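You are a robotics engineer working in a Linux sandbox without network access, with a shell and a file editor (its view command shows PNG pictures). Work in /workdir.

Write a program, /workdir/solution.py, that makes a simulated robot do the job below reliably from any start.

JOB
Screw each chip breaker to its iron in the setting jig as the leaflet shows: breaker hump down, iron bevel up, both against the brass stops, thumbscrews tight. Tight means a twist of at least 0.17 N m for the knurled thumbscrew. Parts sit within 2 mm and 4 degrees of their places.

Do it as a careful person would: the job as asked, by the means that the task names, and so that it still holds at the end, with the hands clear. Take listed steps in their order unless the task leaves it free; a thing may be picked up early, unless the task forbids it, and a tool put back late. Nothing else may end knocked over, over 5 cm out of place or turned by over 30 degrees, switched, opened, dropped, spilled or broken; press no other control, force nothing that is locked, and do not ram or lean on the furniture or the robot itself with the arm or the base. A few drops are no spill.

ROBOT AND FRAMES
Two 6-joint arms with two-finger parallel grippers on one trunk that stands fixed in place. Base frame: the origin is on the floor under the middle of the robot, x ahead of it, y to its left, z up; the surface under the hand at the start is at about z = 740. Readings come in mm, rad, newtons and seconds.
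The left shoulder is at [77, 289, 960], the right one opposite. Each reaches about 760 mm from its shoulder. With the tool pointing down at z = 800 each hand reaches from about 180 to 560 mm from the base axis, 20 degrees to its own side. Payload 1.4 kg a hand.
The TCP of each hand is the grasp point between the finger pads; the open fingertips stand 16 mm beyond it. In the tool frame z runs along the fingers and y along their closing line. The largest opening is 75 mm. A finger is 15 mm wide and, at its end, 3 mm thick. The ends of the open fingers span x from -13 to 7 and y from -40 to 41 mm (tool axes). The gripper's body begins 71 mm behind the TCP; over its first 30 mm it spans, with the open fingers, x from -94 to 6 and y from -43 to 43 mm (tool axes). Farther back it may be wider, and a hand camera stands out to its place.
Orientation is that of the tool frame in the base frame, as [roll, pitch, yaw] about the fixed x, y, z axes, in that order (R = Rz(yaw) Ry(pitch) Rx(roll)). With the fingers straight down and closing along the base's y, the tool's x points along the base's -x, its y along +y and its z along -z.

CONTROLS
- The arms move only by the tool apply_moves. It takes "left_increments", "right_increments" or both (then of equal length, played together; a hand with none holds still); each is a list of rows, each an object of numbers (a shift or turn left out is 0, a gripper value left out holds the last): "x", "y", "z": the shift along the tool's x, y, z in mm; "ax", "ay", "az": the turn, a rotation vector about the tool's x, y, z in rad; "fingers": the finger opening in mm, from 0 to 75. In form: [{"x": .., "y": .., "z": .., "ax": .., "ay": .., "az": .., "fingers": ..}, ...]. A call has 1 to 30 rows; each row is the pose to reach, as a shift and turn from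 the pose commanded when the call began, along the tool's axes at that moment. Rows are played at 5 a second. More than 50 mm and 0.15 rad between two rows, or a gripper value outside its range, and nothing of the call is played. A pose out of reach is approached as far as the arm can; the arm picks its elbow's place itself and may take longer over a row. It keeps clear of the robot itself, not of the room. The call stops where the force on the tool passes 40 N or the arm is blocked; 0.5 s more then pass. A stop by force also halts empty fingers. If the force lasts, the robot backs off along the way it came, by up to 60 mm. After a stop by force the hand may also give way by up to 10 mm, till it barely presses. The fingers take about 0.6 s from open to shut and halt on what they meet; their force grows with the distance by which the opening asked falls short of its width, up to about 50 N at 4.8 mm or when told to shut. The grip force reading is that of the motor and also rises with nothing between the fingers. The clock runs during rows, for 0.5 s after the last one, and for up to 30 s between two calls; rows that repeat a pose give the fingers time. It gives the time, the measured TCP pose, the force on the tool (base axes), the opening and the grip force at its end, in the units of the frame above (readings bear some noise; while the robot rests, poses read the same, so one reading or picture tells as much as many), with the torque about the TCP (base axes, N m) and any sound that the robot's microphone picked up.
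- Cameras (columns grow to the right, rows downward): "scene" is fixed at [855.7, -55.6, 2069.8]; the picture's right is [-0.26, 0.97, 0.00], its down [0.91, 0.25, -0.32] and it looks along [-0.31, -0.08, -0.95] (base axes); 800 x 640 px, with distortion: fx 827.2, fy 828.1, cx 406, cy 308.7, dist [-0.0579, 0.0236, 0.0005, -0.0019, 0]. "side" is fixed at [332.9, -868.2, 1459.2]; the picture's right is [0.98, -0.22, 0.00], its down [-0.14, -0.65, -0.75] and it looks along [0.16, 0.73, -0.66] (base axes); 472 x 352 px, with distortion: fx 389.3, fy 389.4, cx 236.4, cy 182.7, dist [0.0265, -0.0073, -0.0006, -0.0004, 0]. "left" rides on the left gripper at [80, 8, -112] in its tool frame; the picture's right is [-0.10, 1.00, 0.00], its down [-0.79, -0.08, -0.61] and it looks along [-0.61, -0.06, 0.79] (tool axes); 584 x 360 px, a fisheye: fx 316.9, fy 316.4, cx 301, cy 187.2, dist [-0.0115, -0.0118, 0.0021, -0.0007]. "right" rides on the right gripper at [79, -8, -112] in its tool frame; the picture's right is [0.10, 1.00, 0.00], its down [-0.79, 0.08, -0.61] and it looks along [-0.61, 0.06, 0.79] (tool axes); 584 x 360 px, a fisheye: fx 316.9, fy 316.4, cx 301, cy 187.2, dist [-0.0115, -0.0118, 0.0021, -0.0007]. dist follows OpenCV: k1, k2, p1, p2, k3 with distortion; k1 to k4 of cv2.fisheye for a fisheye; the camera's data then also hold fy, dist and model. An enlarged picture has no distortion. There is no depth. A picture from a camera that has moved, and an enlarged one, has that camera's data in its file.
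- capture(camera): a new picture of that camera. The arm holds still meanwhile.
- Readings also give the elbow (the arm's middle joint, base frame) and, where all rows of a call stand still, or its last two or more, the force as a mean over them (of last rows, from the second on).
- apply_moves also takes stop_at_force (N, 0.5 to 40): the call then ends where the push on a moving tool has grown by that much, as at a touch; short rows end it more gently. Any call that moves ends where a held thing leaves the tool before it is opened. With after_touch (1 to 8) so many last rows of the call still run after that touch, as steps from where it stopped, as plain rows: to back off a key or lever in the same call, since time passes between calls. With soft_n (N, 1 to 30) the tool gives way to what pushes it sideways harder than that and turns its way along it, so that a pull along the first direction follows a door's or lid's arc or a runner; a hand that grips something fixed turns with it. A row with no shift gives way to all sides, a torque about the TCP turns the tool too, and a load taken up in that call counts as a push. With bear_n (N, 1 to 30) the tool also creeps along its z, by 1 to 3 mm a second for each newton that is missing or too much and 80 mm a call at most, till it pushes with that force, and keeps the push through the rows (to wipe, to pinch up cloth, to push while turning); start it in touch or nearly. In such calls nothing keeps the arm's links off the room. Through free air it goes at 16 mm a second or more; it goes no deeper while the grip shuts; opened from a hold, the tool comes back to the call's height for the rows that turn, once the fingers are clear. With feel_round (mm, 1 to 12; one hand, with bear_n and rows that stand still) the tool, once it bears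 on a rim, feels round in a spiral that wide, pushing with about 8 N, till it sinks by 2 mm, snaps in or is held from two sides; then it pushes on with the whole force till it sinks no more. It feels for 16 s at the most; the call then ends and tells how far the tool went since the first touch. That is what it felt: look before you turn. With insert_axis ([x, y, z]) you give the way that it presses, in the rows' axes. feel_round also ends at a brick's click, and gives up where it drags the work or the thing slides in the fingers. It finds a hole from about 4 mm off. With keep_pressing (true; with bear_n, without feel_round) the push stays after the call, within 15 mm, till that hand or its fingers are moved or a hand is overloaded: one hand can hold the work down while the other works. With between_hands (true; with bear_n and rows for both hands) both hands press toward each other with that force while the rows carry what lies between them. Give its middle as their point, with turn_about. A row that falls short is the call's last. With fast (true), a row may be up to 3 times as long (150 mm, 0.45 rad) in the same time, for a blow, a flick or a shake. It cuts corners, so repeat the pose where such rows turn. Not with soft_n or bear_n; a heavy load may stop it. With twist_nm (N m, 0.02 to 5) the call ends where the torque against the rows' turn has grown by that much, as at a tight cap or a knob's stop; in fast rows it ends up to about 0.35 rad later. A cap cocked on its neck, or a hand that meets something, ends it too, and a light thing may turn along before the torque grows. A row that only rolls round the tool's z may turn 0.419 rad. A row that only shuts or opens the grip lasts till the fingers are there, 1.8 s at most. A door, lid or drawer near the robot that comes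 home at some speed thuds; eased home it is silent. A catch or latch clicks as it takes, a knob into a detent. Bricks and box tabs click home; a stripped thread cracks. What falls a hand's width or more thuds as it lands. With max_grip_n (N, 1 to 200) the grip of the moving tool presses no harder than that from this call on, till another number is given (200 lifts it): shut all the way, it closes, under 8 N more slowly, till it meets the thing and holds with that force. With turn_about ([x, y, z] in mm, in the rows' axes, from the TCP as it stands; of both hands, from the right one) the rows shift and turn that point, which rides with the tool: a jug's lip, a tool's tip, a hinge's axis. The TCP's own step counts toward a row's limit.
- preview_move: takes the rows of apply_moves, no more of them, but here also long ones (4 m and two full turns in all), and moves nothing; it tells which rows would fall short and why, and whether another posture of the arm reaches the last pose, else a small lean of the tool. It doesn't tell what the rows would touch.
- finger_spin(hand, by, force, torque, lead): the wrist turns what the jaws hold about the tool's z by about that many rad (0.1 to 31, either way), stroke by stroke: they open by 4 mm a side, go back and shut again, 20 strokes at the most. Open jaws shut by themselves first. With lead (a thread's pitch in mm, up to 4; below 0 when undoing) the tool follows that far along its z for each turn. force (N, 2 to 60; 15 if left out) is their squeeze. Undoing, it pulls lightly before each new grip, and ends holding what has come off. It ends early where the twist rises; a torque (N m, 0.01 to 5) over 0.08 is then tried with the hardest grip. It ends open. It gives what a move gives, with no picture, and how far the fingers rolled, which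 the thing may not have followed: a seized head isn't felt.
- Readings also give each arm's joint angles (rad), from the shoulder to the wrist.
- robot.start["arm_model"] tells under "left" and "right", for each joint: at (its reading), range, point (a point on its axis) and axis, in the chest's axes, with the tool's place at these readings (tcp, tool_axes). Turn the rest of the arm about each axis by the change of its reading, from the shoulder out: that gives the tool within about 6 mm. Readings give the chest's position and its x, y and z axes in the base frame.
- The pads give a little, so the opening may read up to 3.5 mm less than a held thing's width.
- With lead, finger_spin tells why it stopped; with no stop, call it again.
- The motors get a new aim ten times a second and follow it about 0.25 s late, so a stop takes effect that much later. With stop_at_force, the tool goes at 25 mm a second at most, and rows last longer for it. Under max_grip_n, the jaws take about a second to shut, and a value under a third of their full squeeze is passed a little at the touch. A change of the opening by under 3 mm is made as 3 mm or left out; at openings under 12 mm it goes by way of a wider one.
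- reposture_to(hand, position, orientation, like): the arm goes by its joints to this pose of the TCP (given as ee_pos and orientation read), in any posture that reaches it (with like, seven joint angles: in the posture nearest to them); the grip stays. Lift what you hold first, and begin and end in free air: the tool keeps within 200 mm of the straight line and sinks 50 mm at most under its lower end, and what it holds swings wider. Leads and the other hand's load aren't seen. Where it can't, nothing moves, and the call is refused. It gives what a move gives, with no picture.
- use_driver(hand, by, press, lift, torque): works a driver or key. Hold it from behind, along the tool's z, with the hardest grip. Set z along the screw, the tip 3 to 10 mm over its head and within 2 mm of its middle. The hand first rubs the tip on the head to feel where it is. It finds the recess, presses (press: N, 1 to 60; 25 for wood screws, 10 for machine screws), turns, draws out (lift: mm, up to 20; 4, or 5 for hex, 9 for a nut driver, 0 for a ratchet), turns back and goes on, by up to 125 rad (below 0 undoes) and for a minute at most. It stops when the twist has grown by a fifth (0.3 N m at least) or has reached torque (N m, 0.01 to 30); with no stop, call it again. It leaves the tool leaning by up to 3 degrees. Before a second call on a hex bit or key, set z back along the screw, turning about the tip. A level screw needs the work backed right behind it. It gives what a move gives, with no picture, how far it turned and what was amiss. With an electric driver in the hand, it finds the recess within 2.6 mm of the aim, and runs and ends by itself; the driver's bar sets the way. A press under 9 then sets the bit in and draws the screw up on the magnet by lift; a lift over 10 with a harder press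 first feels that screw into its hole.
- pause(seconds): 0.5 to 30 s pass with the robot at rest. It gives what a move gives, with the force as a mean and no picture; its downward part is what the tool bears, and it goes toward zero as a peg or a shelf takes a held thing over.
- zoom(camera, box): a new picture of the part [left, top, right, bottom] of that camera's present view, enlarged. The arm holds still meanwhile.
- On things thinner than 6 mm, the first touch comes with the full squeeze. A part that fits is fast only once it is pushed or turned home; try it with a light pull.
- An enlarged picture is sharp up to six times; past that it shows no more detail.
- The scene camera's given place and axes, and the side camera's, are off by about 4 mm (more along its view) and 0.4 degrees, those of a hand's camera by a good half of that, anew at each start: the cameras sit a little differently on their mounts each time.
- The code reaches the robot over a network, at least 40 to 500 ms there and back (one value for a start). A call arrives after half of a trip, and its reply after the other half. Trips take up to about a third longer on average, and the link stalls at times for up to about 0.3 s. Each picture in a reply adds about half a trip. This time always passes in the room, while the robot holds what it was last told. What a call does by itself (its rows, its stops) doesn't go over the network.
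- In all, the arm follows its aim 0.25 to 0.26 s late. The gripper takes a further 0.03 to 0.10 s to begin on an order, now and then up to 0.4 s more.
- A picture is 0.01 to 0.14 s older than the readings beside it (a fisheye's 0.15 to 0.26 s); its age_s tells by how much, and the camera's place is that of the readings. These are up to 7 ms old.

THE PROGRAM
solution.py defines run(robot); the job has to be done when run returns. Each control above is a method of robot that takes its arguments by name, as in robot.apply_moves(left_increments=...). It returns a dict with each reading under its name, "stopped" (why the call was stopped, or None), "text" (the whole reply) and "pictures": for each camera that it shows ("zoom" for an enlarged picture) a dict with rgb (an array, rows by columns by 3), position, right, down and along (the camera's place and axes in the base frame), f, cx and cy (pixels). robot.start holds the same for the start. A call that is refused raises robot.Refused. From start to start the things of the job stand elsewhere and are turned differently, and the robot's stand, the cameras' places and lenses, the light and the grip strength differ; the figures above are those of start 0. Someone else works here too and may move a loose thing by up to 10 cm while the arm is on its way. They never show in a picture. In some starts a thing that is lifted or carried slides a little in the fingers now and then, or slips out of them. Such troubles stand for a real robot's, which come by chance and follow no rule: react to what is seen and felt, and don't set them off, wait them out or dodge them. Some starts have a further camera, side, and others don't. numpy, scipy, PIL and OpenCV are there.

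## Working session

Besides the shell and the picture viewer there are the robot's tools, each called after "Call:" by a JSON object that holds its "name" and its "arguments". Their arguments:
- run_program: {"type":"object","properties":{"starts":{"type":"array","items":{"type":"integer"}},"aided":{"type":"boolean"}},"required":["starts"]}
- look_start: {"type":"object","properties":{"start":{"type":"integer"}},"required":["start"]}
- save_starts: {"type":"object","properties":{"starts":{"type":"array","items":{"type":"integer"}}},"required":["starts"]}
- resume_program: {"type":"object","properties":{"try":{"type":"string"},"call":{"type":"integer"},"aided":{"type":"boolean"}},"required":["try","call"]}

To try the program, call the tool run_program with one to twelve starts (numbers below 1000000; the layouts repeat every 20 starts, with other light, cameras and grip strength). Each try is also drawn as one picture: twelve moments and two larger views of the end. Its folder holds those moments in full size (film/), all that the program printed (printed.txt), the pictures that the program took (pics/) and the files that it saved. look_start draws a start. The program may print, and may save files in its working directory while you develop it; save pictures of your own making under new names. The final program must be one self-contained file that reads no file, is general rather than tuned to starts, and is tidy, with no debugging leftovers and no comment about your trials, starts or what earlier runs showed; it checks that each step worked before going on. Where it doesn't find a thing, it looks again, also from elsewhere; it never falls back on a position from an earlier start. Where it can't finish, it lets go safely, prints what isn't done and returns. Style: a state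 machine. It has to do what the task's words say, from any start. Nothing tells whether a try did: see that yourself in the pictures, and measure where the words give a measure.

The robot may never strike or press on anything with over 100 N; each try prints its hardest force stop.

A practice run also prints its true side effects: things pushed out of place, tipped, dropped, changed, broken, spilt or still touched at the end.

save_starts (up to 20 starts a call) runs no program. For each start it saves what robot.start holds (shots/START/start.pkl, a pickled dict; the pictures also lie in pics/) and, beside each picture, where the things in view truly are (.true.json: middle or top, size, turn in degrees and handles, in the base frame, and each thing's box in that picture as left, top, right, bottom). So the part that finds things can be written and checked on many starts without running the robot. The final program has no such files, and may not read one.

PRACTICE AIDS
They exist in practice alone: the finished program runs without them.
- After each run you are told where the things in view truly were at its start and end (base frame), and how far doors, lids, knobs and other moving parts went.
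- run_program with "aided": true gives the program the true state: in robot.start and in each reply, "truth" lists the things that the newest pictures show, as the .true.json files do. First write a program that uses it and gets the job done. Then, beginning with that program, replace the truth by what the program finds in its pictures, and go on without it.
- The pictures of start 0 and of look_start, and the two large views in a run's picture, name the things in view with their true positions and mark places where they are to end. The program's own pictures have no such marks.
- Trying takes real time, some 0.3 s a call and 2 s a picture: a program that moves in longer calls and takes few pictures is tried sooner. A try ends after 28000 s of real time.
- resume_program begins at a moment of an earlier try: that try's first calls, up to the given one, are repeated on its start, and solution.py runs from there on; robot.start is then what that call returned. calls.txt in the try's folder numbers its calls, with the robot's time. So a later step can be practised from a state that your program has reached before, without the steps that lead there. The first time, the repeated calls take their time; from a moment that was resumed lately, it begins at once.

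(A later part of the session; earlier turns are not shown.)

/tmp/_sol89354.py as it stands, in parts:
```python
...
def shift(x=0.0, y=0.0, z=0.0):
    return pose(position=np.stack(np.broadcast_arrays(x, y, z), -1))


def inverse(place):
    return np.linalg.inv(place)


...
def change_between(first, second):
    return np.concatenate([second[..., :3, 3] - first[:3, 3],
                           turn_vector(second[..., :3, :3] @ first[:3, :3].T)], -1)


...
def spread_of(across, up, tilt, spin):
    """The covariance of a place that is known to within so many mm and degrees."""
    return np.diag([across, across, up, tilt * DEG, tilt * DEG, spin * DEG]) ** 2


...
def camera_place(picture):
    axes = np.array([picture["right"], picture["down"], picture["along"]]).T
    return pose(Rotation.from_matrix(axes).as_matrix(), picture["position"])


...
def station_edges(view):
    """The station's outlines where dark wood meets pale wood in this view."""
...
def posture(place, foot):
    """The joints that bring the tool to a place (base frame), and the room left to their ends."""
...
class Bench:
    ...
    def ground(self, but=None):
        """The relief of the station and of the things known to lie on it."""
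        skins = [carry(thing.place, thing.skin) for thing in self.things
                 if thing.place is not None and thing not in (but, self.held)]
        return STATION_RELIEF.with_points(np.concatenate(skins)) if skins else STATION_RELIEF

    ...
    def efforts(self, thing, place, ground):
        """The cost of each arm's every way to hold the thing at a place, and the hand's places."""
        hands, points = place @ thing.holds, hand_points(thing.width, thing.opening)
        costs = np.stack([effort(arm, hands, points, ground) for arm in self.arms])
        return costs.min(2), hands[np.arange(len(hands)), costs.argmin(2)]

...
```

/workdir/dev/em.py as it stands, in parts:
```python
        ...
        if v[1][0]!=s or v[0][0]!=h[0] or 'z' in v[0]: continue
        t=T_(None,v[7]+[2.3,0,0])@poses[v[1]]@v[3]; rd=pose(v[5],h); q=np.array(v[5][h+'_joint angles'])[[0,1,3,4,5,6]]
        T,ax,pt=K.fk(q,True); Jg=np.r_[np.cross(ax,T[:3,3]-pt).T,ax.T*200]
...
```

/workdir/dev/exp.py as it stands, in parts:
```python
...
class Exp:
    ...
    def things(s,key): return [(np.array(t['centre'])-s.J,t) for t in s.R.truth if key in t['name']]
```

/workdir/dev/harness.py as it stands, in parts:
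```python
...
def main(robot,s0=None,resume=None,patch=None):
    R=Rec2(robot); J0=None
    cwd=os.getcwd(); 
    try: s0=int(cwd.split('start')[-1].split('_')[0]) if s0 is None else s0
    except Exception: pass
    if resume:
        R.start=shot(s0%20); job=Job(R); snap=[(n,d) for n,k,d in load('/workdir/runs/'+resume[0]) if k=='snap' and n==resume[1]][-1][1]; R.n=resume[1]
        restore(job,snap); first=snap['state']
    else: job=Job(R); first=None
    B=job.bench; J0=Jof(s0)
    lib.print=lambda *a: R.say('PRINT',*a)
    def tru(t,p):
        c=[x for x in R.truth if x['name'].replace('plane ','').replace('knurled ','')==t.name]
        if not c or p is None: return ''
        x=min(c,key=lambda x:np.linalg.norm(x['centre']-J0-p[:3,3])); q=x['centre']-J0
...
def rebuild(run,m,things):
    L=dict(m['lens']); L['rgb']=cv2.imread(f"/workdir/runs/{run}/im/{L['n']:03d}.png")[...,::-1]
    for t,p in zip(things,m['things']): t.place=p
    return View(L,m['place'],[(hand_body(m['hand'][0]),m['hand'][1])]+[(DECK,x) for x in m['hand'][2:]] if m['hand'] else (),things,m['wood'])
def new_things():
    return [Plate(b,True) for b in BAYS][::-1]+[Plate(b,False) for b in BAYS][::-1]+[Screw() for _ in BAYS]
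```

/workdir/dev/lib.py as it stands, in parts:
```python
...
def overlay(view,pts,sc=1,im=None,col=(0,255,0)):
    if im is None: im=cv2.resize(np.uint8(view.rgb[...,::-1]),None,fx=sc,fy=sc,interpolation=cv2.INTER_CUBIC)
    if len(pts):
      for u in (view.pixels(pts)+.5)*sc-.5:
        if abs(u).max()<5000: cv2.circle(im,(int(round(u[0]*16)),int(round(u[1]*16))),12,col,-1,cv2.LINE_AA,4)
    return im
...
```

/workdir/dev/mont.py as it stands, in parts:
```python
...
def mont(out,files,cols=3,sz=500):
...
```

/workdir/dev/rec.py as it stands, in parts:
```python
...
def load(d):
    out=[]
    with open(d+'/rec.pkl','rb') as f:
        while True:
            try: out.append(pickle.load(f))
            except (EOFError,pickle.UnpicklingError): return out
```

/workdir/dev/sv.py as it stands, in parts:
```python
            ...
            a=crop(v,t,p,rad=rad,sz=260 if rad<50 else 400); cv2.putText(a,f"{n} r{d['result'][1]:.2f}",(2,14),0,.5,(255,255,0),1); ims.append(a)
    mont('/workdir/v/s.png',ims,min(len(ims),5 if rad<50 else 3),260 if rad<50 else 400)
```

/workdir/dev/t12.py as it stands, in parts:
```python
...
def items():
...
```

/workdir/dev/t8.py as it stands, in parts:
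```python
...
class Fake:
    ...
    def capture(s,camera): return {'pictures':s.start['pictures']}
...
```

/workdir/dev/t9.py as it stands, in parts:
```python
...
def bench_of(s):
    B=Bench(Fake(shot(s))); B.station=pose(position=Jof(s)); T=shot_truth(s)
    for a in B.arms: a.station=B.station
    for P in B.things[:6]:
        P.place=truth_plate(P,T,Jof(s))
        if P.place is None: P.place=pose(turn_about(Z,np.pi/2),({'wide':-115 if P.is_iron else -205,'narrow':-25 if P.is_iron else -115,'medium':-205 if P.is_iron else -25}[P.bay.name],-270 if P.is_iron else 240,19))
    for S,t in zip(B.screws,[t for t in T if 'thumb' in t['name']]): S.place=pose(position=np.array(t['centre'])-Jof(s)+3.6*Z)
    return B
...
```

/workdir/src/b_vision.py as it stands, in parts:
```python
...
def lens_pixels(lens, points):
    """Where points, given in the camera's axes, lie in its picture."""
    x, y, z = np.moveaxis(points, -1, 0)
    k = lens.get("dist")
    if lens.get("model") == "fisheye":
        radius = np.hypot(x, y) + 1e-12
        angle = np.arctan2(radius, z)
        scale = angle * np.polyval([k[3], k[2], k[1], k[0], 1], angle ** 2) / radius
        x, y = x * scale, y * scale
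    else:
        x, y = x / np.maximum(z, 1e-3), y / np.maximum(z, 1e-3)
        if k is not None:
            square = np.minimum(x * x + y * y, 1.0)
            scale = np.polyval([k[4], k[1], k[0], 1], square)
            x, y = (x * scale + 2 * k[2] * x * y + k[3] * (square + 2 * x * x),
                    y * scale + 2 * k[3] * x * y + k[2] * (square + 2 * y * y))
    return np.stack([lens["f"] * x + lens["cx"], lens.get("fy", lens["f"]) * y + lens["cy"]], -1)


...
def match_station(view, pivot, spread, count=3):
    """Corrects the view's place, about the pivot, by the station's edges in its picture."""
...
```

```bash
cd /workdir; dev/lg 021_start0 183 262 'learn . ok\|CHOOSE$\|PRINT\|RECOVER' | head -60
```

```text
[185 381]   sighting wide I near (-89.4 -87.9 29.4 y0.2 t0.0@31) r0.73 true(-89 -88 28 y0 t0 top29)
[185 381] APPROACH narrow I r c5.9 (-24 -269 37 yaw-0 lean20 cant0) -> (-55.5 -268.7 19.0 y90.0 t0.0@-90) drag
[188 391]   sighting narrow I near (-25.2 -267.8 18.7 y90.2 t0.1@25) r0.91 true(-25 -270 17 y90 t0 top19)
[188 391] DRAG narrow I r c5.9 (-24 -268 37 yaw0 lean20 cant-0) -> (-55.5 -268.7 19.0 y90.0 t0.0@-90) drag
[190 394]   sighting narrow I near (-25.2 -267.5 18.7 y90.2 t0.0@42) r0.89 true(-25 -270 17 y90 t0 top19)
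[197 407]   sighting narrow I near (-53.7 -267.0 18.8 y90.1 t0.0@163) r0.95 true(-52 -269 17 y90 t0 top19)
[197 407] APPROACH narrow I r c4.8 (-54 -305 33 yaw90 lean10 cant-0) -> (-79.4 80.0 29.5 y0.0 t0.0@0) 
[199 416]   sighting narrow I near (-53.0 -269.2 18.9 y90.2 t0.2@90) r0.99 true(-52 -269 17 y90 t0 top19)
[199 416] GRASP narrow I r c4.8 (-53 -307 33 yaw90 lean10 cant0) -> (-79.4 80.0 29.5 y0.0 t0.0@0) 
[201 419]   sighting narrow I near (-52.9 -269.2 18.9 y90.3 t0.1@93) r0.98 true(-52 -269 17 y90 t0 top19)
[205 427]   grip 0.0
[205 427] TROUBLE grasp the narrow iron isn't in the fingers: they are 0.0 mm apart
[207 432] SEARCH
[210 441]   sighting narrow I any (-50.5 -267.9 19.0 y91.9 t0.0@-86) r1.00 true(-50 -269 17 y92 t0 top19)
[210 441] APPROACH narrow I r c5.5 (-49 -306 33 yaw92 lean10 cant0) -> (-79.4 80.0 29.5 y0.0 t0.0@0) 
[212 452]   sighting narrow I near (-50.4 -269.4 18.9 y92.0 t0.2@91) r0.98 true(-50 -269 17 y92 t0 top19)
[212 452] GRASP narrow I r c5.5 (-49 -307 33 yaw92 lean10 cant0) -> (-79.4 80.0 29.5 y0.0 t0.0@0) 
[214 455]   sighting narrow I near (-50.4 -269.4 18.8 y92.0 t0.2@95) r0.99 true(-50 -269 17 y92 t0 top19)
[221 467]   grip 40.0
[222 469] STOPPED stopped in row 4 (right hand): the held thing left the tool; the commanded pose is now the
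[222 469] TROUBLE grasp the right arm didn't get there: stopped in row 4 (right hand): the held thing left the tool; the commanded pose is now the measured one
[224 473] SEARCH
[227 482]   sighting narrow I any (-48.2 -267.8 19.0 y93.4 t0.0@-87) r1.00 true(-48 -269 17 y93 t0 top19)
[227 482] APPROACH narrow I r c5.7 (-46 -306 33 yaw93 lean10 cant-0) -> (-79.4 80.0 29.5 y0.0 t0.0@0) 
[229 493]   learn r FAIL 38 0.21 [0. 0. 0.] [0. 0. 0.] (-45 -307 63 yaw93 lean10 cant-0)
[229 493]   sighting narrow I near (-56.1 -265.9 25.4 y93.5 t1.5@-111) r0.01 true(-48 -269 17 y93 t0 top19)
[229 493]   sighting narrow I any (-30.1 -272.0 33.3 y93.6 t2.0@172) r0.20 true(-48 -269 17 y93 t0 top19)
[229 493] TROUBLE approach the narrow iron is no longer where it was
[231 499] SEARCH
[234 508]   sighting narrow I any (-48.3 -267.7 19.0 y93.4 t0.0@-86) r1.00 true(-48 -269 17 y93 t0 top19)
[234 508] APPROACH narrow I r c6.3 (-46 -305 33 yaw93 lean10 cant0) -> (-79.4 80.0 29.5 y0.0 t0.0@0) 
[236 519]   learn r FAIL 40 0.21 [0. 0. 0.] [0. 0. 0.] (-46 -306 63 yaw93 lean10 cant-0)
[236 519]   sighting narrow I near (-35.5 -270.1 27.8 y93.6 t1.4@161) r0.65 true(-48 -269 17 y93 t0 top19)
[236 519] APPROACH narrow I r c6.0 (-34 -270 46 yaw-0 lean20 cant0) -> (-65.5 -270.1 27.8 y93.6 t1.4@161) drag
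[238 529]   sighting narrow I near (-48.1 -267.3 18.7 y93.7 t0.0@-49) r0.95 true(-48 -269 17 y93 t0 top19)
[238 529] APPROACH narrow I r c6.2 (-46 -305 33 yaw94 lean10 cant0) -> (-79.4 80.0 29.5 y0.0 t0.0@0) 
[240 538]   sighting narrow I near (-48.5 -269.3 18.9 y93.5 t0.2@92) r0.98 true(-48 -269 17 y93 t0 top19)
[240 538] GRASP narrow I r c6.2 (-46 -307 33 yaw93 lean10 cant0) -> (-79.4 80.0 29.5 y0.0 t0.0@0) 
[242 541]   sighting narrow I near (-48.2 -269.3 18.9 y93.5 t0.1@96) r0.98 true(-48 -269 17 y93 t0 top19)
[249 554]   grip 0.0
[249 554] TROUBLE grasp the narrow iron isn't in the fingers: they are 0.0 mm apart
[251 558] SEARCH
[252 560] TEXT right hand out of reach, approached as far as the arm can: row 5 (row 5: joint 4 at its end (1 is at the shoulder); short by 9.0 mm and 0.0 rad)
[252 560] TROUBLE search the right arm didn't get there: out of reach
[252 560] SEARCH
[253 564] TEXT right hand out of reach, approached as far as the arm can: row 15 (row 15: joint 4 at its end (1 is at the shoulder); short by 18.0 mm and 0.122 rad)
[253 564] TROUBLE search the right arm didn't get there: out of reach
[253 564] SEARCH
[255 568]   sighting narrow I any (-35.9 -265.6 19.0 y102.3 t0.0@-75) r1.00 true(-35 -267 17 y102 t0 top19)
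[255 568] APPROACH narrow I r c7.3 (-39 -253 26 yaw-78 lean20 cant-0) -> (-75.0 -235.0 19.0 y-90.0 t0.0@0) 
[258 580]   sighting narrow I near (-36.6 -266.3 18.9 y102.3 t0.2@-78) r0.99 true(-35 -267 17 y102 t0 top19)
[258 580] GRASP narrow I r c7.3 (-39 -254 26 yaw-78 lean20 cant0) -> (-75.0 -235.0 19.0 y-90.0 t0.0@0) 
[260 582]   sighting narrow I near (-37.1 -266.4 19.0 y102.3 t0.3@-79) r0.99 true(-35 -267 17 y102 t0 top19)
```

```bash
cd /workdir/dev; cat > t16.py <<'E'
from t9 import *
s=int(sys.argv[1]); B=bench_of(s); P=B.irons[0]
for Q in B.things[:6]:
    if Q is not P: Q.place=Q.seat
g=B.ground(but=P); H=P.holds[:,0]; tip=(H@shift(x=1,z=16))[:,:3,3]; lean=np.arcsin(-H[:,2,0])/DEG; fw=H[:,1,1]>0
seat=B.efforts(P,P.seat,g)[0]
for d in (0,30,60,120):
    pick=B.efforts(P,shift(x=-d)@P.place,g)[0]
    if d==0:
      for nm,c in (('seat',seat),):
        for l in (0,10,20,28,35):
            k=fw&(abs(lean-l)<1)&(abs(tip[:,2]+5.5)<.1); print(nm,l,' '.join('%3.1f'%x if x<9 else ' - ' for x in c[1][k]))
    for l in (0,10,20,28,35):
        k=fw&(abs(lean-l)<1)&(abs(tip[:,2]+5.5)<.1); print('pk%2d'%d,l,' '.join('%3.1f'%x if x<9 else ' - ' for x in pick[1][k]))
E
python3 t16.py 0
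```

```text
seat 0  -   -   -   -   -   -   -   -   -   -   -   -   -   -   -   -   -   -   - 
seat 10 2.6  -   -   -   -   -   -   -   -   -   -   -   -   -   -   -   -   -   - 
seat 20 2.0 2.0  -   -   -   -   -   -   -   -   -   -   -   -   -   -   -   -   - 
seat 28 0.7 2.2  -   -   -   -   -   -   -   -   -   -   -   -   -   -   -   -   - 
seat 35 0.9 2.4  -   -   -   -   -   -   -   -   -   -   -   -   -   -   -   -   - 
pk 0 0  -   -   -   -   -   -   -   -   -   -   -   -   -   -   -   -   -   -   - 
pk 0 10  -   -   -   -   -   -   -   -   -   -   -   -   -   -   -   -   -   -   - 
pk 0 20  -   -   -   -   -   -   -   -   -   -   -   -   -   -   -   -   -   -   - 
pk 0 28  -   -   -   -   -   -   -   -   -   -   -   -   -   -   -   -   -   -   - 
pk 0 35  -   -   -   -   -   -   -   -   -   -   -   -   -   -   -   -   -   -   - 
pk30 0  -  2.6 0.6 0.5 0.5 0.5 0.5 0.5 0.5 0.4 0.4 0.4 0.4 0.4 0.4 0.4 0.4 0.4 0.4
pk30 10  -   -   -  1.9 1.8 1.6 1.5 1.3 1.2 1.0 0.9 0.8 0.7 0.6 0.6 0.6 0.5 0.5 0.5
pk30 20  -   -   -   -   -   -   -   -   -   -   -   -   -   -  2.0 1.8 1.6 1.5 1.3
pk30 28  -   -   -   -   -   -   -   -   -   -   -   -   -   -   -   -   -   -   - 
pk30 35  -   -   -   -   -   -   -   -   -   -   -   -   -   -   -   -   -   -   - 
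pk60 0  -  2.0 0.0 0.0 0.0 0.0 0.0 0.0 0.0 0.0 0.0 0.0 0.0 0.0 0.0 0.0 0.0 0.0 0.0
pk60 10  -  2.0 0.0 0.0 0.0 0.0 0.0 0.0 0.0 0.0 0.0 0.0 0.0 0.0 0.0 0.0 0.0 0.0 0.0
pk60 20  -  2.5 0.4 0.4 0.3 0.3 0.3 0.2 0.2 0.1 0.1 0.1 0.0 0.0 0.0 0.0 0.0 0.0 0.0
pk60 28  -   -  1.9 1.5 1.2 0.9 0.7 0.7 0.7 0.6 0.6 0.5 0.5 0.4 0.4 0.4 0.3 0.3 0.2
pk60 35  -   -   -   -   -   -   -   -   -   -   -  1.9 1.4 1.0 0.9 0.9 0.9 0.8 0.8
pk120 0  -  2.0 0.0 0.0 0.0 0.0 0.0 0.0 0.0 0.0 0.0 0.0 0.0 0.0 0.0 0.0 0.0 0.0 0.0
pk120 10  -  2.1 0.1 0.0 0.0 0.0 0.0 0.0 0.0 0.0 0.0 0.0 0.0 0.0 0.0 0.0 0.0 0.0 0.0
pk120 20  -  2.6 0.5 0.5 0.5 0.4 0.4 0.3 0.3 0.2 0.2 0.1 0.1 0.1 0.0 0.0 0.0 0.0 0.0
pk120 28  -   -   -  2.0 1.8 1.6 1.3 1.1 0.8 0.7 0.7 0.6 0.6 0.6 0.5 0.5 0.4 0.4 0.3
pk120 35  -   -   -   -   -   -   -   -   -   -   -  2.4 2.1 1.9 1.6 1.4 1.1 1.0 0.9
```

```bash
cd /workdir/dev; cat > lv.py <<'E'
from harness import *
run=os.path.basename(glob.glob('/workdir/runs/'+sys.argv[1]+'*')[0]); ns=list(map(int,sys.argv[2:])); TH=new_things(); ims=[]; last=None
for n,k,d in load('/workdir/runs/'+run):
    if k=='call': last=d[2]
    if k=='learn' and n in ns:
        v=rebuild(run,d['view'],TH); v.place=d['place']; im=overlay(v,station_edges(v).points); cv2.putText(im,f"{n} {d['ok']}",(2,14),0,.5,(255,255,0),1); ims.append(im)
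        a=d['arm']; print(n,np.array(last[a['name']+'_joint angles']),posture(a['read'],a['foot']).joints,np.array(last[a['name']+'_force']))
mont('/workdir/v/s.png',ims,min(3,len(ims)),584)
E
python3 lv.py 021_start0 229 236 240; python3 - <<'E'
from harness import *
for n,k,d in load('/workdir/runs/021_start0'):
    if k=='call' and 249<=n<=254: r=d[2]; print(n,d[0],np.array(r['right_ee_pos']),np.array(r['right_joint angles']),len(d[1].get('right_increments',[])))
E
grep -c FAIL /workdir/runs/021_start0/log.txt; grep FAIL /workdir/runs/021*/log.txt | cut -c20-140
```

```text
249 apply_moves [ 586.  -445.2  783.6] [-0.24  1.28  0.    0.55  1.28  1.42 -1.93] 4
250 apply_moves [ 582.9 -444.7  783.5] [-0.24  1.28  0.    0.56  1.29  1.42 -1.93] 4
251 apply_moves [ 605.7 -449.3  827. ] [-0.24  1.22  0.    0.52  1.28  1.42 -1.93] 8
252 apply_moves [ 587.3 -442.4  905.3] [-0.24  1.01  0.    0.62  1.35  1.42 -1.92] 8
253 apply_moves [ 365.9 -455.1  984.3] [-0.36  0.46  0.    1.25  1.48  1.64 -0.62] 27
254 apply_moves [ 228.6 -465.6 1008.7] [-0.76  0.09  0.    1.63  1.48  1.59  0.02] 13
11
tart0/log.txt:[56 116]   learn r FAIL 161 0.38 [0. 0. 0.] [0. 0. 0.] (-115 227 56 yaw90 lean35 cant-0)
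tart0/log.txt:[58 119]   learn r FAIL 151 0.42 [0. 0. 0.] [0. 0. 0.] (-114 233 39 yaw90 lean35 cant-0)
tart0/log.txt:[64 129]   learn r FAIL 163 0.40 [0. 0. 0.] [0. 0. 0.] (-114 234 49 yaw90 lean35 cant0)
tart0/log.txt:[229 493]   learn r FAIL 38 0.21 [0. 0. 0.] [0. 0. 0.] (-45 -307 63 yaw93 lean10 cant-0)
tart0/log.txt:[236 519]   learn r FAIL 40 0.21 [0. 0. 0.] [0. 0. 0.] (-46 -306 63 yaw93 lean10 cant-0)
tart0/log.txt:[288 640]   learn r FAIL 224 0.38 [0. 0. 0.] [0. 0. 0.] (-77 -192 42 yaw-90 lean28 cant-0)
tart0/log.txt:[295 652]   learn r FAIL 231 0.44 [0. 0. 0.] [0. 0. 0.] (-73 -193 51 yaw-90 lean28 cant-0)
tart0/log.txt:[571 1198]   learn r FAIL 113 0.30 [0. 0. 0.] [0. 0. 0.] (-76 69 50 yaw93 lean43 cant0)
tart0/log.txt:[611 1271]   learn r FAIL 153 0.40 [0. 0. 0.] [0. 0. 0.] (-73 72 53 yaw97 lean38 cant-0)
tart0/log.txt:[633 1314]   learn r FAIL 118 0.36 [0. 0. 0.] [0. 0. 0.] (-74 72 49 yaw102 lean38 cant0)
tart0/log.txt:[686 1423]   learn r FAIL 128 0.42 [0. 0. 0.] [0. 0. 0.] (-77 73 50 yaw91 lean33 cant0)
tart3/log.txt:[340 657]   learn l FAIL 173 0.39 [0. 0. 0.] [0. 0. 0.] (-79 85 50 yaw-50 lean27 cant-0)
tart3/log.txt:[366 725]   learn l FAIL 176 0.40 [0. 0. 0.] [0. 0. 0.] (-79 84 50 yaw-50 lean27 cant-0)
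tart3/log.txt:[372 738]   learn l FAIL 176 0.40 [0. 0. 0.] [0. 0. 0.] (-78 86 50 yaw-50 lean27 cant-0)
tart3/log.txt:[461 949]   learn l FAIL 193 0.39 [0. 0. 0.] [0. 0. 0.] (-79 88 70 yaw-52 lean33 cant-0)Traceback (most recent call last):
  File "/workdir/dev/lv.py", line 7, in <module>
    a=d['arm']; print(n,np.array(last[a['name']+'_joint angles']),posture(a['read'],a['foot']).joints,np.array(last[a['name']+'_force']))
                                 ~~~~^^^^^^^^^^^^^^^^^^^^^^^^^^^
KeyError: 'right_joint angles'
```

View /workdir/v/s.png

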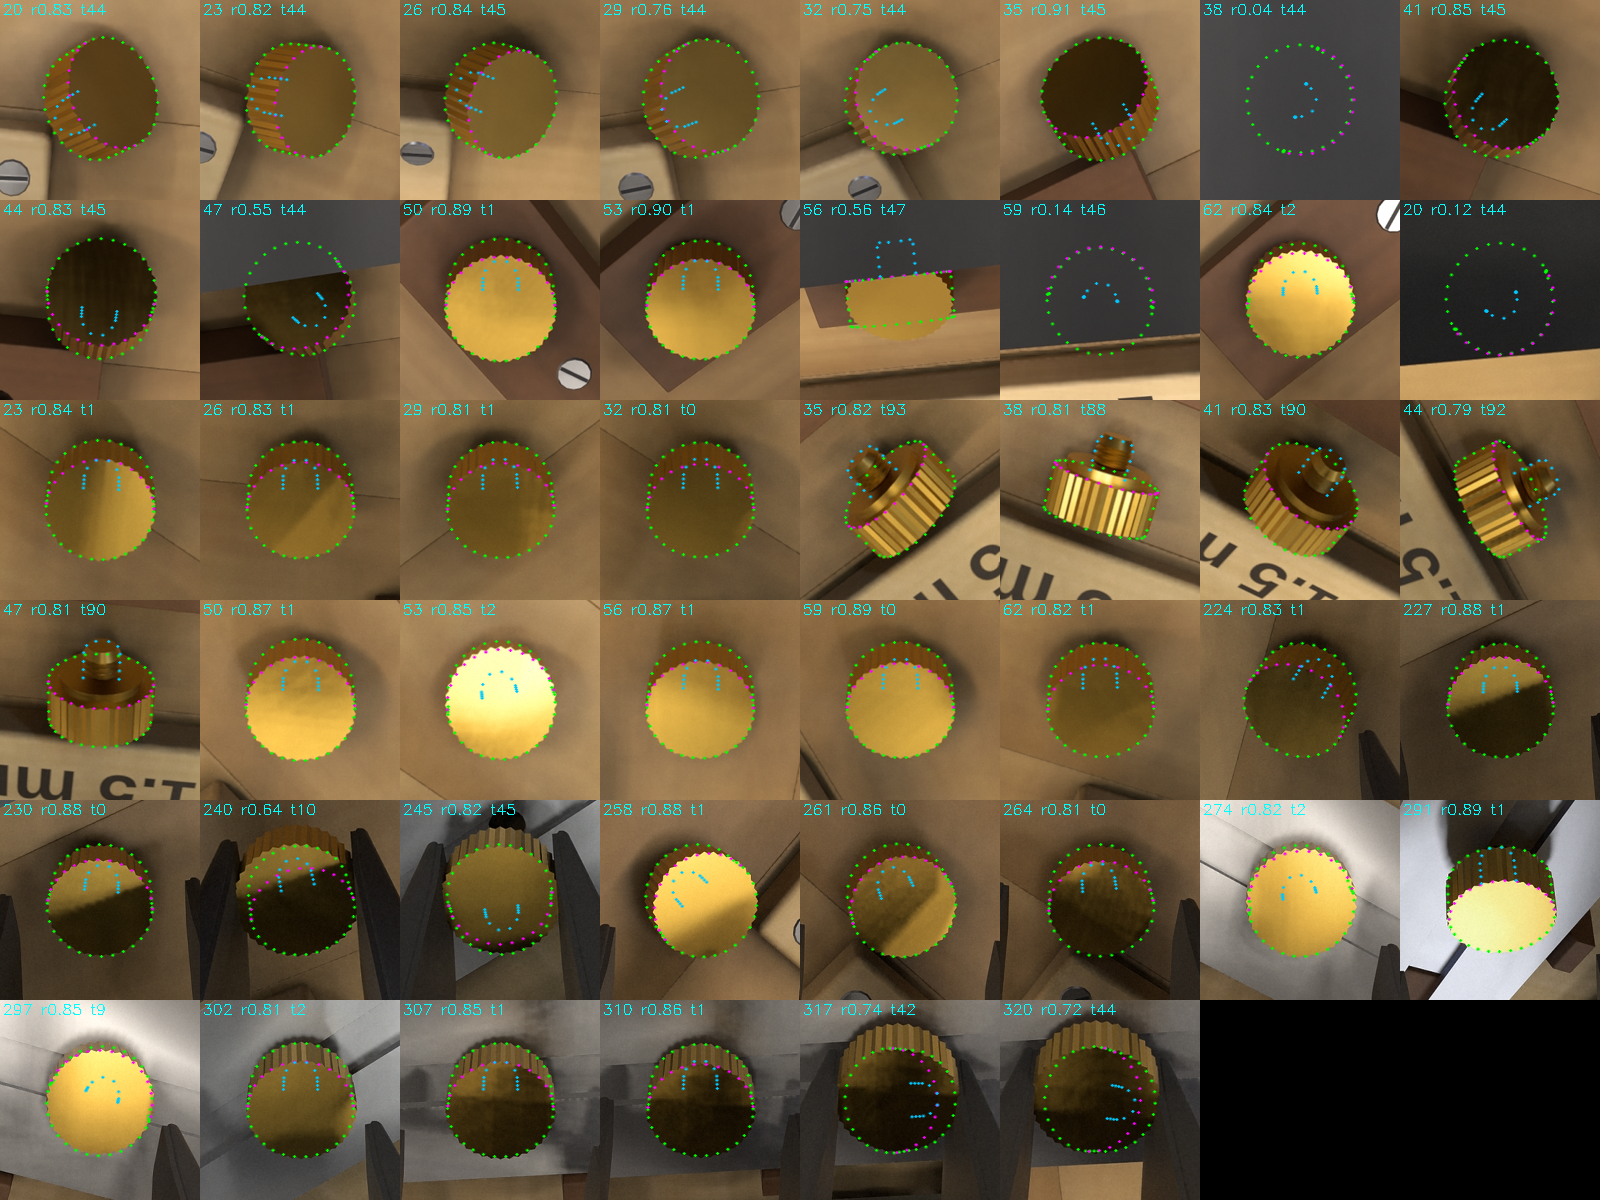

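```bash
cd /workdir/dev; sed -i "s/    if k=='call': last=d\[2\]/    if k=='call' and 'left_force' in d[2]: last=d[2]/" lv.py; python3 lv.py 021_start0 229 240 56 288 571 611
```

```text
56 [ 0.68  1.22  0.    0.69  0.74  1.11 -0.85] [ 0.68  1.21  0.45  0.98  0.46 -0.85] [-3.9 -3.1  0.8]
229 [-0.24  1.21  0.    0.58  1.3   1.41 -1.92] [-0.24  1.21  0.35  1.53  0.16 -1.92] [-8.4  2.5  0.8]
240 [-0.23  1.2   0.    0.6   1.29  1.41 -1.91] [-0.23  1.2   0.37  1.53  0.16 -1.91] [-3.2  0.6  0. ]
288 [0.04 0.97 0.   1.18 0.94 2.07 1.57] [ 0.05  0.97  0.93  1.18 -0.5   1.57] [1.1 0.2 0.3]
571 [ 0.33  1.02  0.    1.11  0.68  0.84 -1.24] [ 0.33  1.02  0.86  0.92  0.73 -1.24] [-0.5  0.3  1. ]
611 [ 0.36  1.07  0.    0.95  0.84  0.93 -1.31] [ 0.36  1.07  0.71  1.08  0.65 -1.31] [0.6 0.3 0.8]
```

View /workdir/v/s.png

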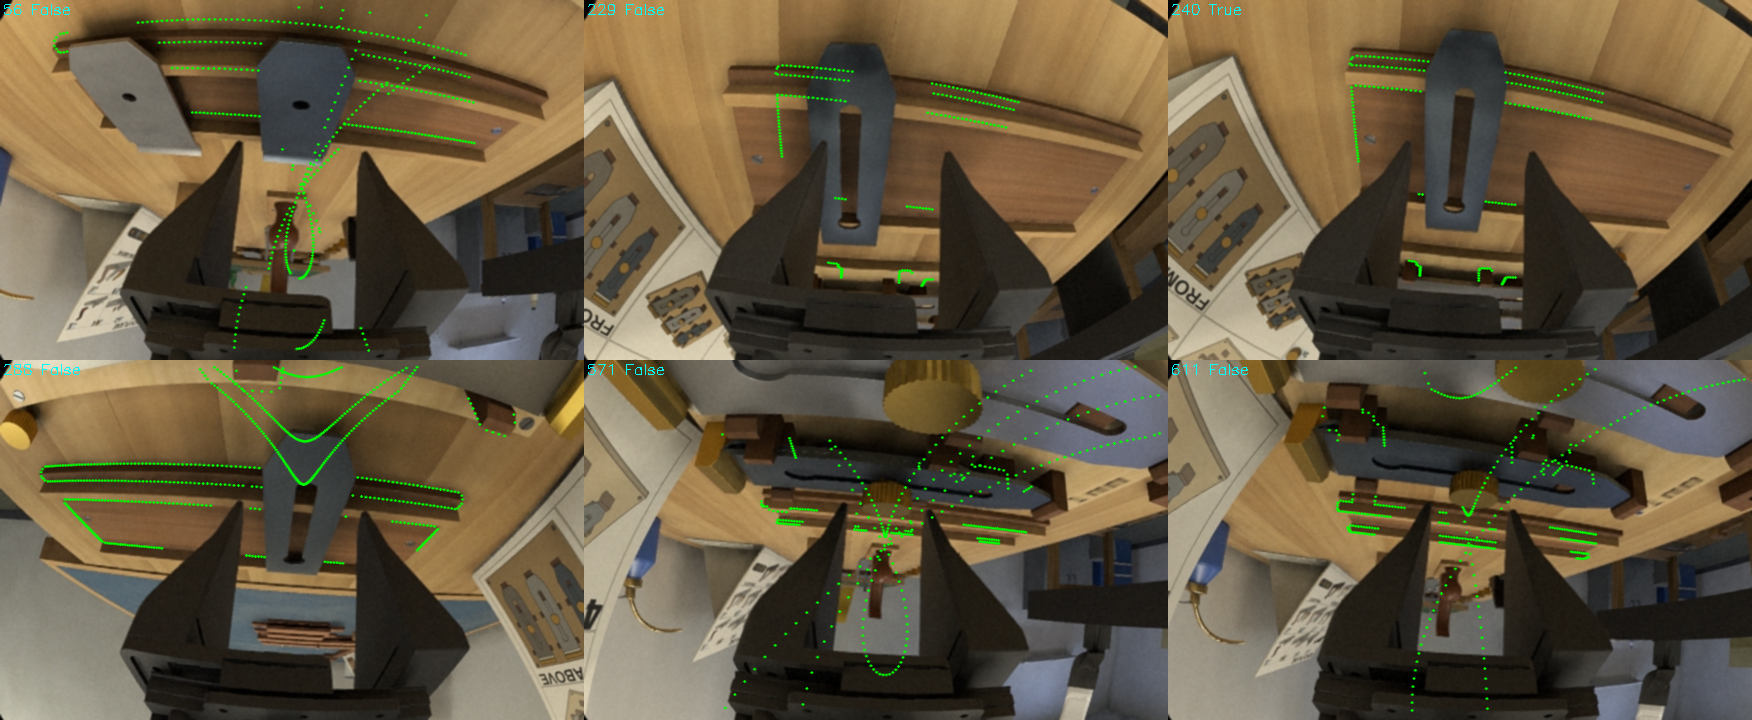

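```bash
cd /workdir/dev; grep learn ../runs/021_start0/log.txt | awk '{n=substr($1,2)+0; if(n>=188&&n<=260)print}' | cut -c1-120; python3 - <<'E'
from harness import *
last=None
for n,k,d in load('/workdir/runs/021_start0'):
    if k=='call' and 'left_force' in d[2]: last=d[2]
    if k=='learn' and n in (199,212,229,236,240):
        L=d['view']['lens']; a=d['arm']; m=inverse(a['read'])@camera_place(L); print(n,L.get('age_s'),change_between(a['mount'],m),a['read'][:3,3],change_between(a['read'],a['command']), a['error'][-6:])
E
```

```text
[188 391]   learn r ok 102 0.73 [ 0.1  2.  -2. ] [ 0.3 -0.3  0.3] (-23 -266 68 yaw0 lean20 cant0)
[190 394]   learn r ok 87 0.67 [ 0.4  0.5 -0.1] [ 0.1 -0.2  0. ] (-25 -267 51 yaw0 lean20 cant0)
[197 407]   learn r ok 120 0.69 [ 0.8  0.7 -1.6] [ 0.1 -0.3 -0.1] (-64 -266 62 yaw0 lean19 cant0)
[199 416]   learn r ok 116 0.57 [-3.7  2.9 -1.2] [0.  0.3 0. ] (-58 -301 62 yaw90 lean10 cant0)
[201 419]   learn r ok 98 0.56 [-0.5  0.4  0.2] [ 0.1 -0.1  0. ] (-53 -306 49 yaw90 lean10 cant-0)
[212 452]   learn r ok 117 0.59 [-1.1 -1.5 -0.7] [-0.2  0.  -0.1] (-53 -306 59 yaw92 lean10 cant1)
[214 455]   learn r ok 99 0.56 [-1.5  0.7 -0.2] [ 0.1  0.1 -0. ] (-48 -307 52 yaw92 lean10 cant-0)
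[229 493]   learn r FAIL 38 0.21 [0. 0. 0.] [0. 0. 0.] (-45 -307 63 yaw93 lean10 cant-0)
[236 519]   learn r FAIL 40 0.21 [0. 0. 0.] [0. 0. 0.] (-46 -306 63 yaw93 lean10 cant-0)
[238 529]   learn r ok 92 0.63 [ 1.5  1.  -1.3] [ 0.2 -0.5  0.2] (-34 -268 73 yaw1 lean20 cant1)
[240 538]   learn r ok 114 0.58 [-5.   4.1 -1.2] [-0.1  0.3 -0. ] (-50 -300 62 yaw93 lean10 cant0)
[242 541]   learn r ok 85 0.53 [-2.2  1.1 -0.3] [-0.1 -0.1  0. ] (-47 -306 48 yaw94 lean10 cant-0)
[258 580]   learn r ok 136 0.59 [-1.4  2.9  0.6] [ 0.3 -0.3 -0.1] (-39 -250 56 yaw-78 lean20 cant0)
[260 582]   learn r ok 154 0.62 [-1.   2.1  0.7] [ 0.4 -0.2  0.2] (-41 -251 41 yaw-78 lean19 cant-0)
199 0.228 [-0.04 -1.62  0.34 -0.   -0.    0.  ] [ 573.  -438.5  811.6] [ 0.18 -1.69  0.69 -0.   -0.   -0.  ] [ 1.14  1.97 -2.74  0.01 -0.01  0.  ]
212 0.223 [ 0.29 -2.23 -1.1   0.    0.   -0.  ] [ 578.4 -441.9  808.9] [ 2.52 -1.06  3.27  0.   -0.01  0.  ] [-1.37  3.02 -0.89  0.    0.    0.  ]
229 0.219 [ 0.03 -2.    0.28 -0.    0.    0.  ] [ 587.6 -442.4  813. ] [-0.7   1.01 -0.01 -0.    0.    0.01] [-1.62  2.01 -1.25 -0.    0.    0.  ]
236 0.22 [-0.13 -1.5   0.32 -0.   -0.    0.  ] [ 586.8 -441.9  813.4] [-0.36  1.1  -0.24  0.    0.    0.01] [-1.62  2.01 -1.25 -0.    0.    0.  ]
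240 0.222 [ 0.49 -1.6   0.18 -0.   -0.    0.  ] [ 586.3 -438.4  812. ] [ 0.41 -0.12  1.56 -0.   -0.    0.01] [ 1.02  1.03 -1.22  0.   -0.01  0.  ]
```

```bash
cd /workdir/dev; python3 - <<'E'
from harness import *
for run in('021_start0','021_start3'):
  out=[];calls=[]
  for n,k,d in load('/workdir/runs/'+run):
    if k=='call': calls.append(d)
    if k=='learn':
        L=d['view']['lens']; a=d['arm']; m=inverse(a['read'])@camera_place(L); c=change_between(a['mount'],m); mv=calls[-2]; rows=mv[1].get(a['name']+'_increments',[])
        before=d['view']['place']; e=change_between(before,d['place'])
        out.append((np.linalg.norm(c[:3]),np.linalg.norm(e[:3]),len(rows),d['ok']))
  o=np.array(out); print(run,len(o),np.histogram(o[:,0],[0,.2,.4,.7,1,1.5,2.5,10])[0])
  for lo,hi in((0,.2),(.2,.5),(.5,1),(1,10)):
    k=(o[:,0]>=lo)&(o[:,0]<hi)&(o[:,3]>0); print('  ',lo,hi,k.sum(),'corr',np.percentile(o[k,1],[50,90]) if k.any() else '','rows',o[k,2].mean() if k.any() else '')
  print([ (round(c[2]['time_s'],2),c[0][:4]) for c in calls[226:231] if 'time_s' in c[2]])
E
```

```text
021_start0 128 [ 0  7 23 10 18 68  2]
   0 0.2 0 corr  rows 
   0.2 0.5 20 corr [1.31 3.82] rows 7.85
   0.5 1 20 corr [1.18 3.14] rows 5.6
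   1 10 77 corr [1.72 3.84] rows 9.7012987012987
[(493.3, 'appl'), (496.7, 'appl'), (498.7, 'appl')]
021_start3 116 [ 2 13 29 59 13  0  0]
   0 0.2 2 corr [1.33 1.61] rows 4.5
   0.2 0.5 21 corr [1.43 2.96] rows 5.476190476190476
   0.5 1 77 corr [1.09 3.01] rows 8.233766233766234
   1 10 12 corr [1.12 3.01] rows 7.75
[(438.4, 'appl'), (441.9, 'appl'), (444.0, 'appl')]
```

```bash
cd /workdir/dev; python3 - <<'E'
from harness import *
for run in('021_start0','021_start3'):
  out={'left':[],'right':[]}
  for n,k,d in load('/workdir/runs/'+run):
    if k=='learn':
        L=d['view']['lens']; a=d['arm']; m=inverse(a['read'])@camera_place(L); c=change_between(a['mount'],m); c[3:]/=DEG; out[a['name']].append(np.r_[c,n,L['age_s']])
  for nm,o in out.items():
    o=np.array(o); print(run,nm,len(o),'med',np.median(o[:,:6],0),'sd',o[:,:6].std(0))
  o=np.array(out['right']); print(o[::9].round(2))
E
```

```text
021_start0 left 6 med [ 0.57  0.1  -0.24 -0.08 -0.04 -0.07] sd [0.22 0.36 0.19 0.05 0.04 0.02]
021_start0 right 122 med [ 0.3  -1.38  0.42 -0.08 -0.03  0.06] sd [0.45 0.78 0.32 0.07 0.04 0.04]
[[  0.41   0.29   0.31   0.01  -0.02   0.08  16.     0.23]
 [  0.07  -1.56   0.88  -0.12  -0.01   0.05  56.     0.22]
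 [  0.05  -0.13   0.46  -0.06   0.02   0.02 113.     0.21]
 [ -0.    -1.45   0.02  -0.1    0.03   0.1  161.     0.22]
 [ -0.04  -1.62   0.34  -0.05  -0.02   0.06 199.     0.23]
 [  1.24  -0.16   0.03  -0.07  -0.06   0.03 258.     0.23]
 [  0.44  -0.29   0.66  -0.07  -0.03   0.   299.     0.23]
 [  0.57  -1.51   0.24  -0.1    0.     0.14 352.     0.23]
 [  0.45  -1.43   0.29  -0.11  -0.05   0.1  418.     0.22]
 [ -0.03  -0.29   0.43  -0.04  -0.04   0.02 481.     0.21]
 [  0.3   -0.29   0.32  -0.04  -0.02   0.05 536.     0.22]
 [  0.35  -2.07   0.5   -0.22  -0.03   0.02 581.     0.22]
 [  0.51  -1.5    0.36  -0.11  -0.02   0.13 631.     0.23]
 [  0.56  -1.49   0.57  -0.1   -0.01   0.06 675.     0.23]]
021_start3 left 38 med [ 0.43 -0.36 -0.26 -0.03 -0.01 -0.02] sd [0.47 0.3  0.26 0.05 0.06 0.03]
021_start3 right 78 med [ 0.32  0.52 -0.14 -0.06  0.1  -0.02] sd [0.31 0.48 0.2  0.04 0.06 0.03]
[[ -0.58  -0.11   0.22  -0.02  -0.04  -0.06  32.     0.2 ]
 [  0.56   0.58  -0.06  -0.03   0.11  -0.07  70.     0.18]
 [ -0.1   -0.68   0.13  -0.06   0.02  -0.06 150.     0.17]
 [  0.53   0.46  -0.16  -0.06   0.14  -0.01 193.     0.19]
 [ -0.55  -0.4    0.03  -0.07  -0.07  -0.04 253.     0.17]
 [  0.38   0.77  -0.44  -0.07   0.17  -0.02 304.     0.2 ]
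 [  0.61   0.66  -0.44  -0.02   0.08  -0.05 392.     0.2 ]
 [  0.32   0.07  -0.01  -0.04   0.03  -0.02 518.     0.18]
 [  0.14   0.79  -0.17  -0.08   0.09  -0.02 606.     0.18]]
```

```bash
cd /workdir; python3 - <<'E'
s=open('src/b_vision.py').read()
s=s.replace("np.polyval([k[3], k[2], k[1], k[0], 1], angle ** 2)","np.polyval([k[3], k[2], k[1], k[0], 1], np.minimum(angle, 1.3) ** 2)")
open('src/b_vision.py','w').write(s)
E
cd dev; python3 - <<'E'
from harness import *
run='021_start0'; TH=new_things()
for n,k,d in load('/workdir/runs/'+run):
    if k=='call' and 225<=n<=228 and d[0]=='apply_moves':
        r=d[2]; rows=d[1].get('right_increments'); print(n,r['time_s'],len(rows),np.array(r['right_ee_pos']),np.array(r['right_force']))
    if k=='learn' and n in (229,236,240,212,56,288,571,611):
        v=rebuild(run,d['view'],TH); p0=v.place; tool=p0@inverse(d['arm']['mount']); TH[0].place=None if n in(229,236) else TH[0].place
        f=match_station(v,tool,spread_of(10,5,1,1),6); print(n,f.matched,'%.2f'%f.share,f.change[:3],f.change[3:]/DEG)
E
grep -n "228\|229" ../runs/021_start0/calls.txt | head -4 | cut -c1-200
```

```text
56 118 0.51 [-4.48 -9.65 -4.73] [-2.91 -0.45 -0.38]
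212 122 0.61 [-6.08 -1.88  0.36] [-0.36 -0.64 -0.56]
225 475.6 8 [ 591.5 -443.1  926.2] [-3.   1.8 -5.2]
226 481.9 27 [ 202.3 -459.8  994.6] [-2.2  0.9 -1.5]
228 493.3 27 [ 587.6 -442.4  813. ] [-8.4  2.5  0.8]
229 91 0.38 [-30.13  -6.87   1.82] [-0.9   1.73 -0.95]
236 117 0.56 [-16.88  -0.06  -7.52] [-0.06  0.73 -0.91]
240 119 0.60 [-8.49  3.71  0.34] [-0.43 -0.67 -0.29]
288 207 0.60 [ 0.99 -1.45  0.45] [ 0.26  0.21 -0.29]
571 127 0.58 [-11.82 -15.83   7.38] [-0.99 -0.61 -1.43]
611 183 0.67 [-12.15 -18.64  11.82] [-1.41 -0.81 -1.7 ]
106:106 228.1 s apply_moves
228:228 493.3 s apply_moves
229:229 493.7 s capture
586:586 1228.9 s apply_moves
```

```bash
cd /workdir; cat > solution.py <<'E'
import sys; sys.path.insert(0,'/workdir/dev')
from harness import *
def run(robot):
    C={n:d for n,k,d in load('/workdir/runs/021_start0') if k=='call'}
    r=robot.apply_moves(**C[228][1]); print(r['time_s'],r['right_ee_pos'],r['right_force']); ims=[]
    for k in range(3):
        p=robot.capture(camera='right')['pictures']['right']; ims.append(p['rgb'][...,::-1].copy()); print(p['position'],p['age_s'])
        r=robot.pause(seconds=0.5); print(r['time_s'],r['right_ee_pos'],r['right_force'])
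    mont('/workdir/v/s.png',ims,3,500)
E
```

```text
(no output)
```

Call:
{"name": "resume_program", "arguments": {"try": "021_start0", "call": 227}}

```text
start 0: the program ran to its end; ended at 495 s after 7 calls; force stops 0; side effects: none; picture: runs/022_start0/film.png
truly, at the start (base frame, mm): narrow chip breaker middle [510.0, 110.0, 756.0], turned -90.0 degrees; narrow plane iron middle [600.0, -400.0, 757.0], turned -90.0 degrees; medium chip breaker middle [600.0, 110.0, 756.0], turned -90.0 degrees; medium plane iron middle [423.0, -404.0, 757.0], turned -93.0 degrees; wide chip breaker middle [420.0, 110.0, 756.0], turned -90.0 degrees; wide plane iron middle [510.0, -400.0, 757.0], turned -90.0 degrees; knurled thumbscrew middle [319.0, -194.0, 749.0], turned 173.0 degrees; knurled thumbscrew middle [384.0, -123.0, 749.0], turned -34.0 degrees; knurled thumbscrew middle [399.0, -283.0, 749.0], turned -156.0 degrees; plane knob middle [510.0, 320.0, 774.0], turned -90.0 degrees; plane frog middle [395.0, 382.0, 752.0], turned -90.0 degrees; knurled handle bolt middle [610.0, 315.0, 812.0], turned -90.0 degrees; plane handle middle [510.0, 406.0, 805.0], turned -90.0 degrees
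truly, at the end (base frame, mm): narrow chip breaker middle [566.0, -50.0, 764.0], turned -180.0 degrees; narrow plane iron middle [577.0, -399.0, 757.0], turned -87.0 degrees; medium chip breaker middle [566.0, -130.0, 764.0], turned -180.0 degrees; medium plane iron middle [541.0, -130.0, 768.0], turned -180.0 degrees; wide chip breaker middle [565.0, -218.0, 764.0], turned 180.0 degrees; wide plane iron middle [536.0, -218.0, 768.0], turned -180.0 degrees; knurled thumbscrew middle [319.0, -194.0, 749.0], turned 173.0 degrees; knurled thumbscrew middle [384.0, -123.0, 749.0], turned -34.0 degrees; knurled thumbscrew middle [399.0, -283.0, 749.0], turned -156.0 degrees; chip breaker leaflet middle [785.0, -230.0, 873.0], turned -79.0 degrees; plane frog middle [395.0, 382.0, 752.0], turned -90.0 degrees; steel knob ring middle [385.0, 510.0, 744.0], turned -90.0 degrees; end rail middle [580.0, -745.0, 749.0], turned 1.0 degrees; plane handle middle [510.0, 406.0, 805.0], turned -90.0 degrees; walnut peg middle [708.0, -763.0, 763.0], turned -90.0 degrees; walnut peg middle [752.0, -763.0, 763.0], turned -90.0 degrees
489.0 [585.9, -441.7, 810.5] [-1.1, -0.5, -1.6]
[ 594.5 -534.1  909.7] 0.239
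491.0 [586.4, -441.9, 810.5] [-2.3, 0.3, -0.6]
[ 595.2 -534.2  911.4] 0.227
493.1 [586.6, -442.0, 810.8] [-2.2, 0.3, -0.5]
[ 595.3 -534.2  911.7] 0.216
495.1 [586.7, -442.0, 811.0] [-0.7, 0.5, -1.1]
```

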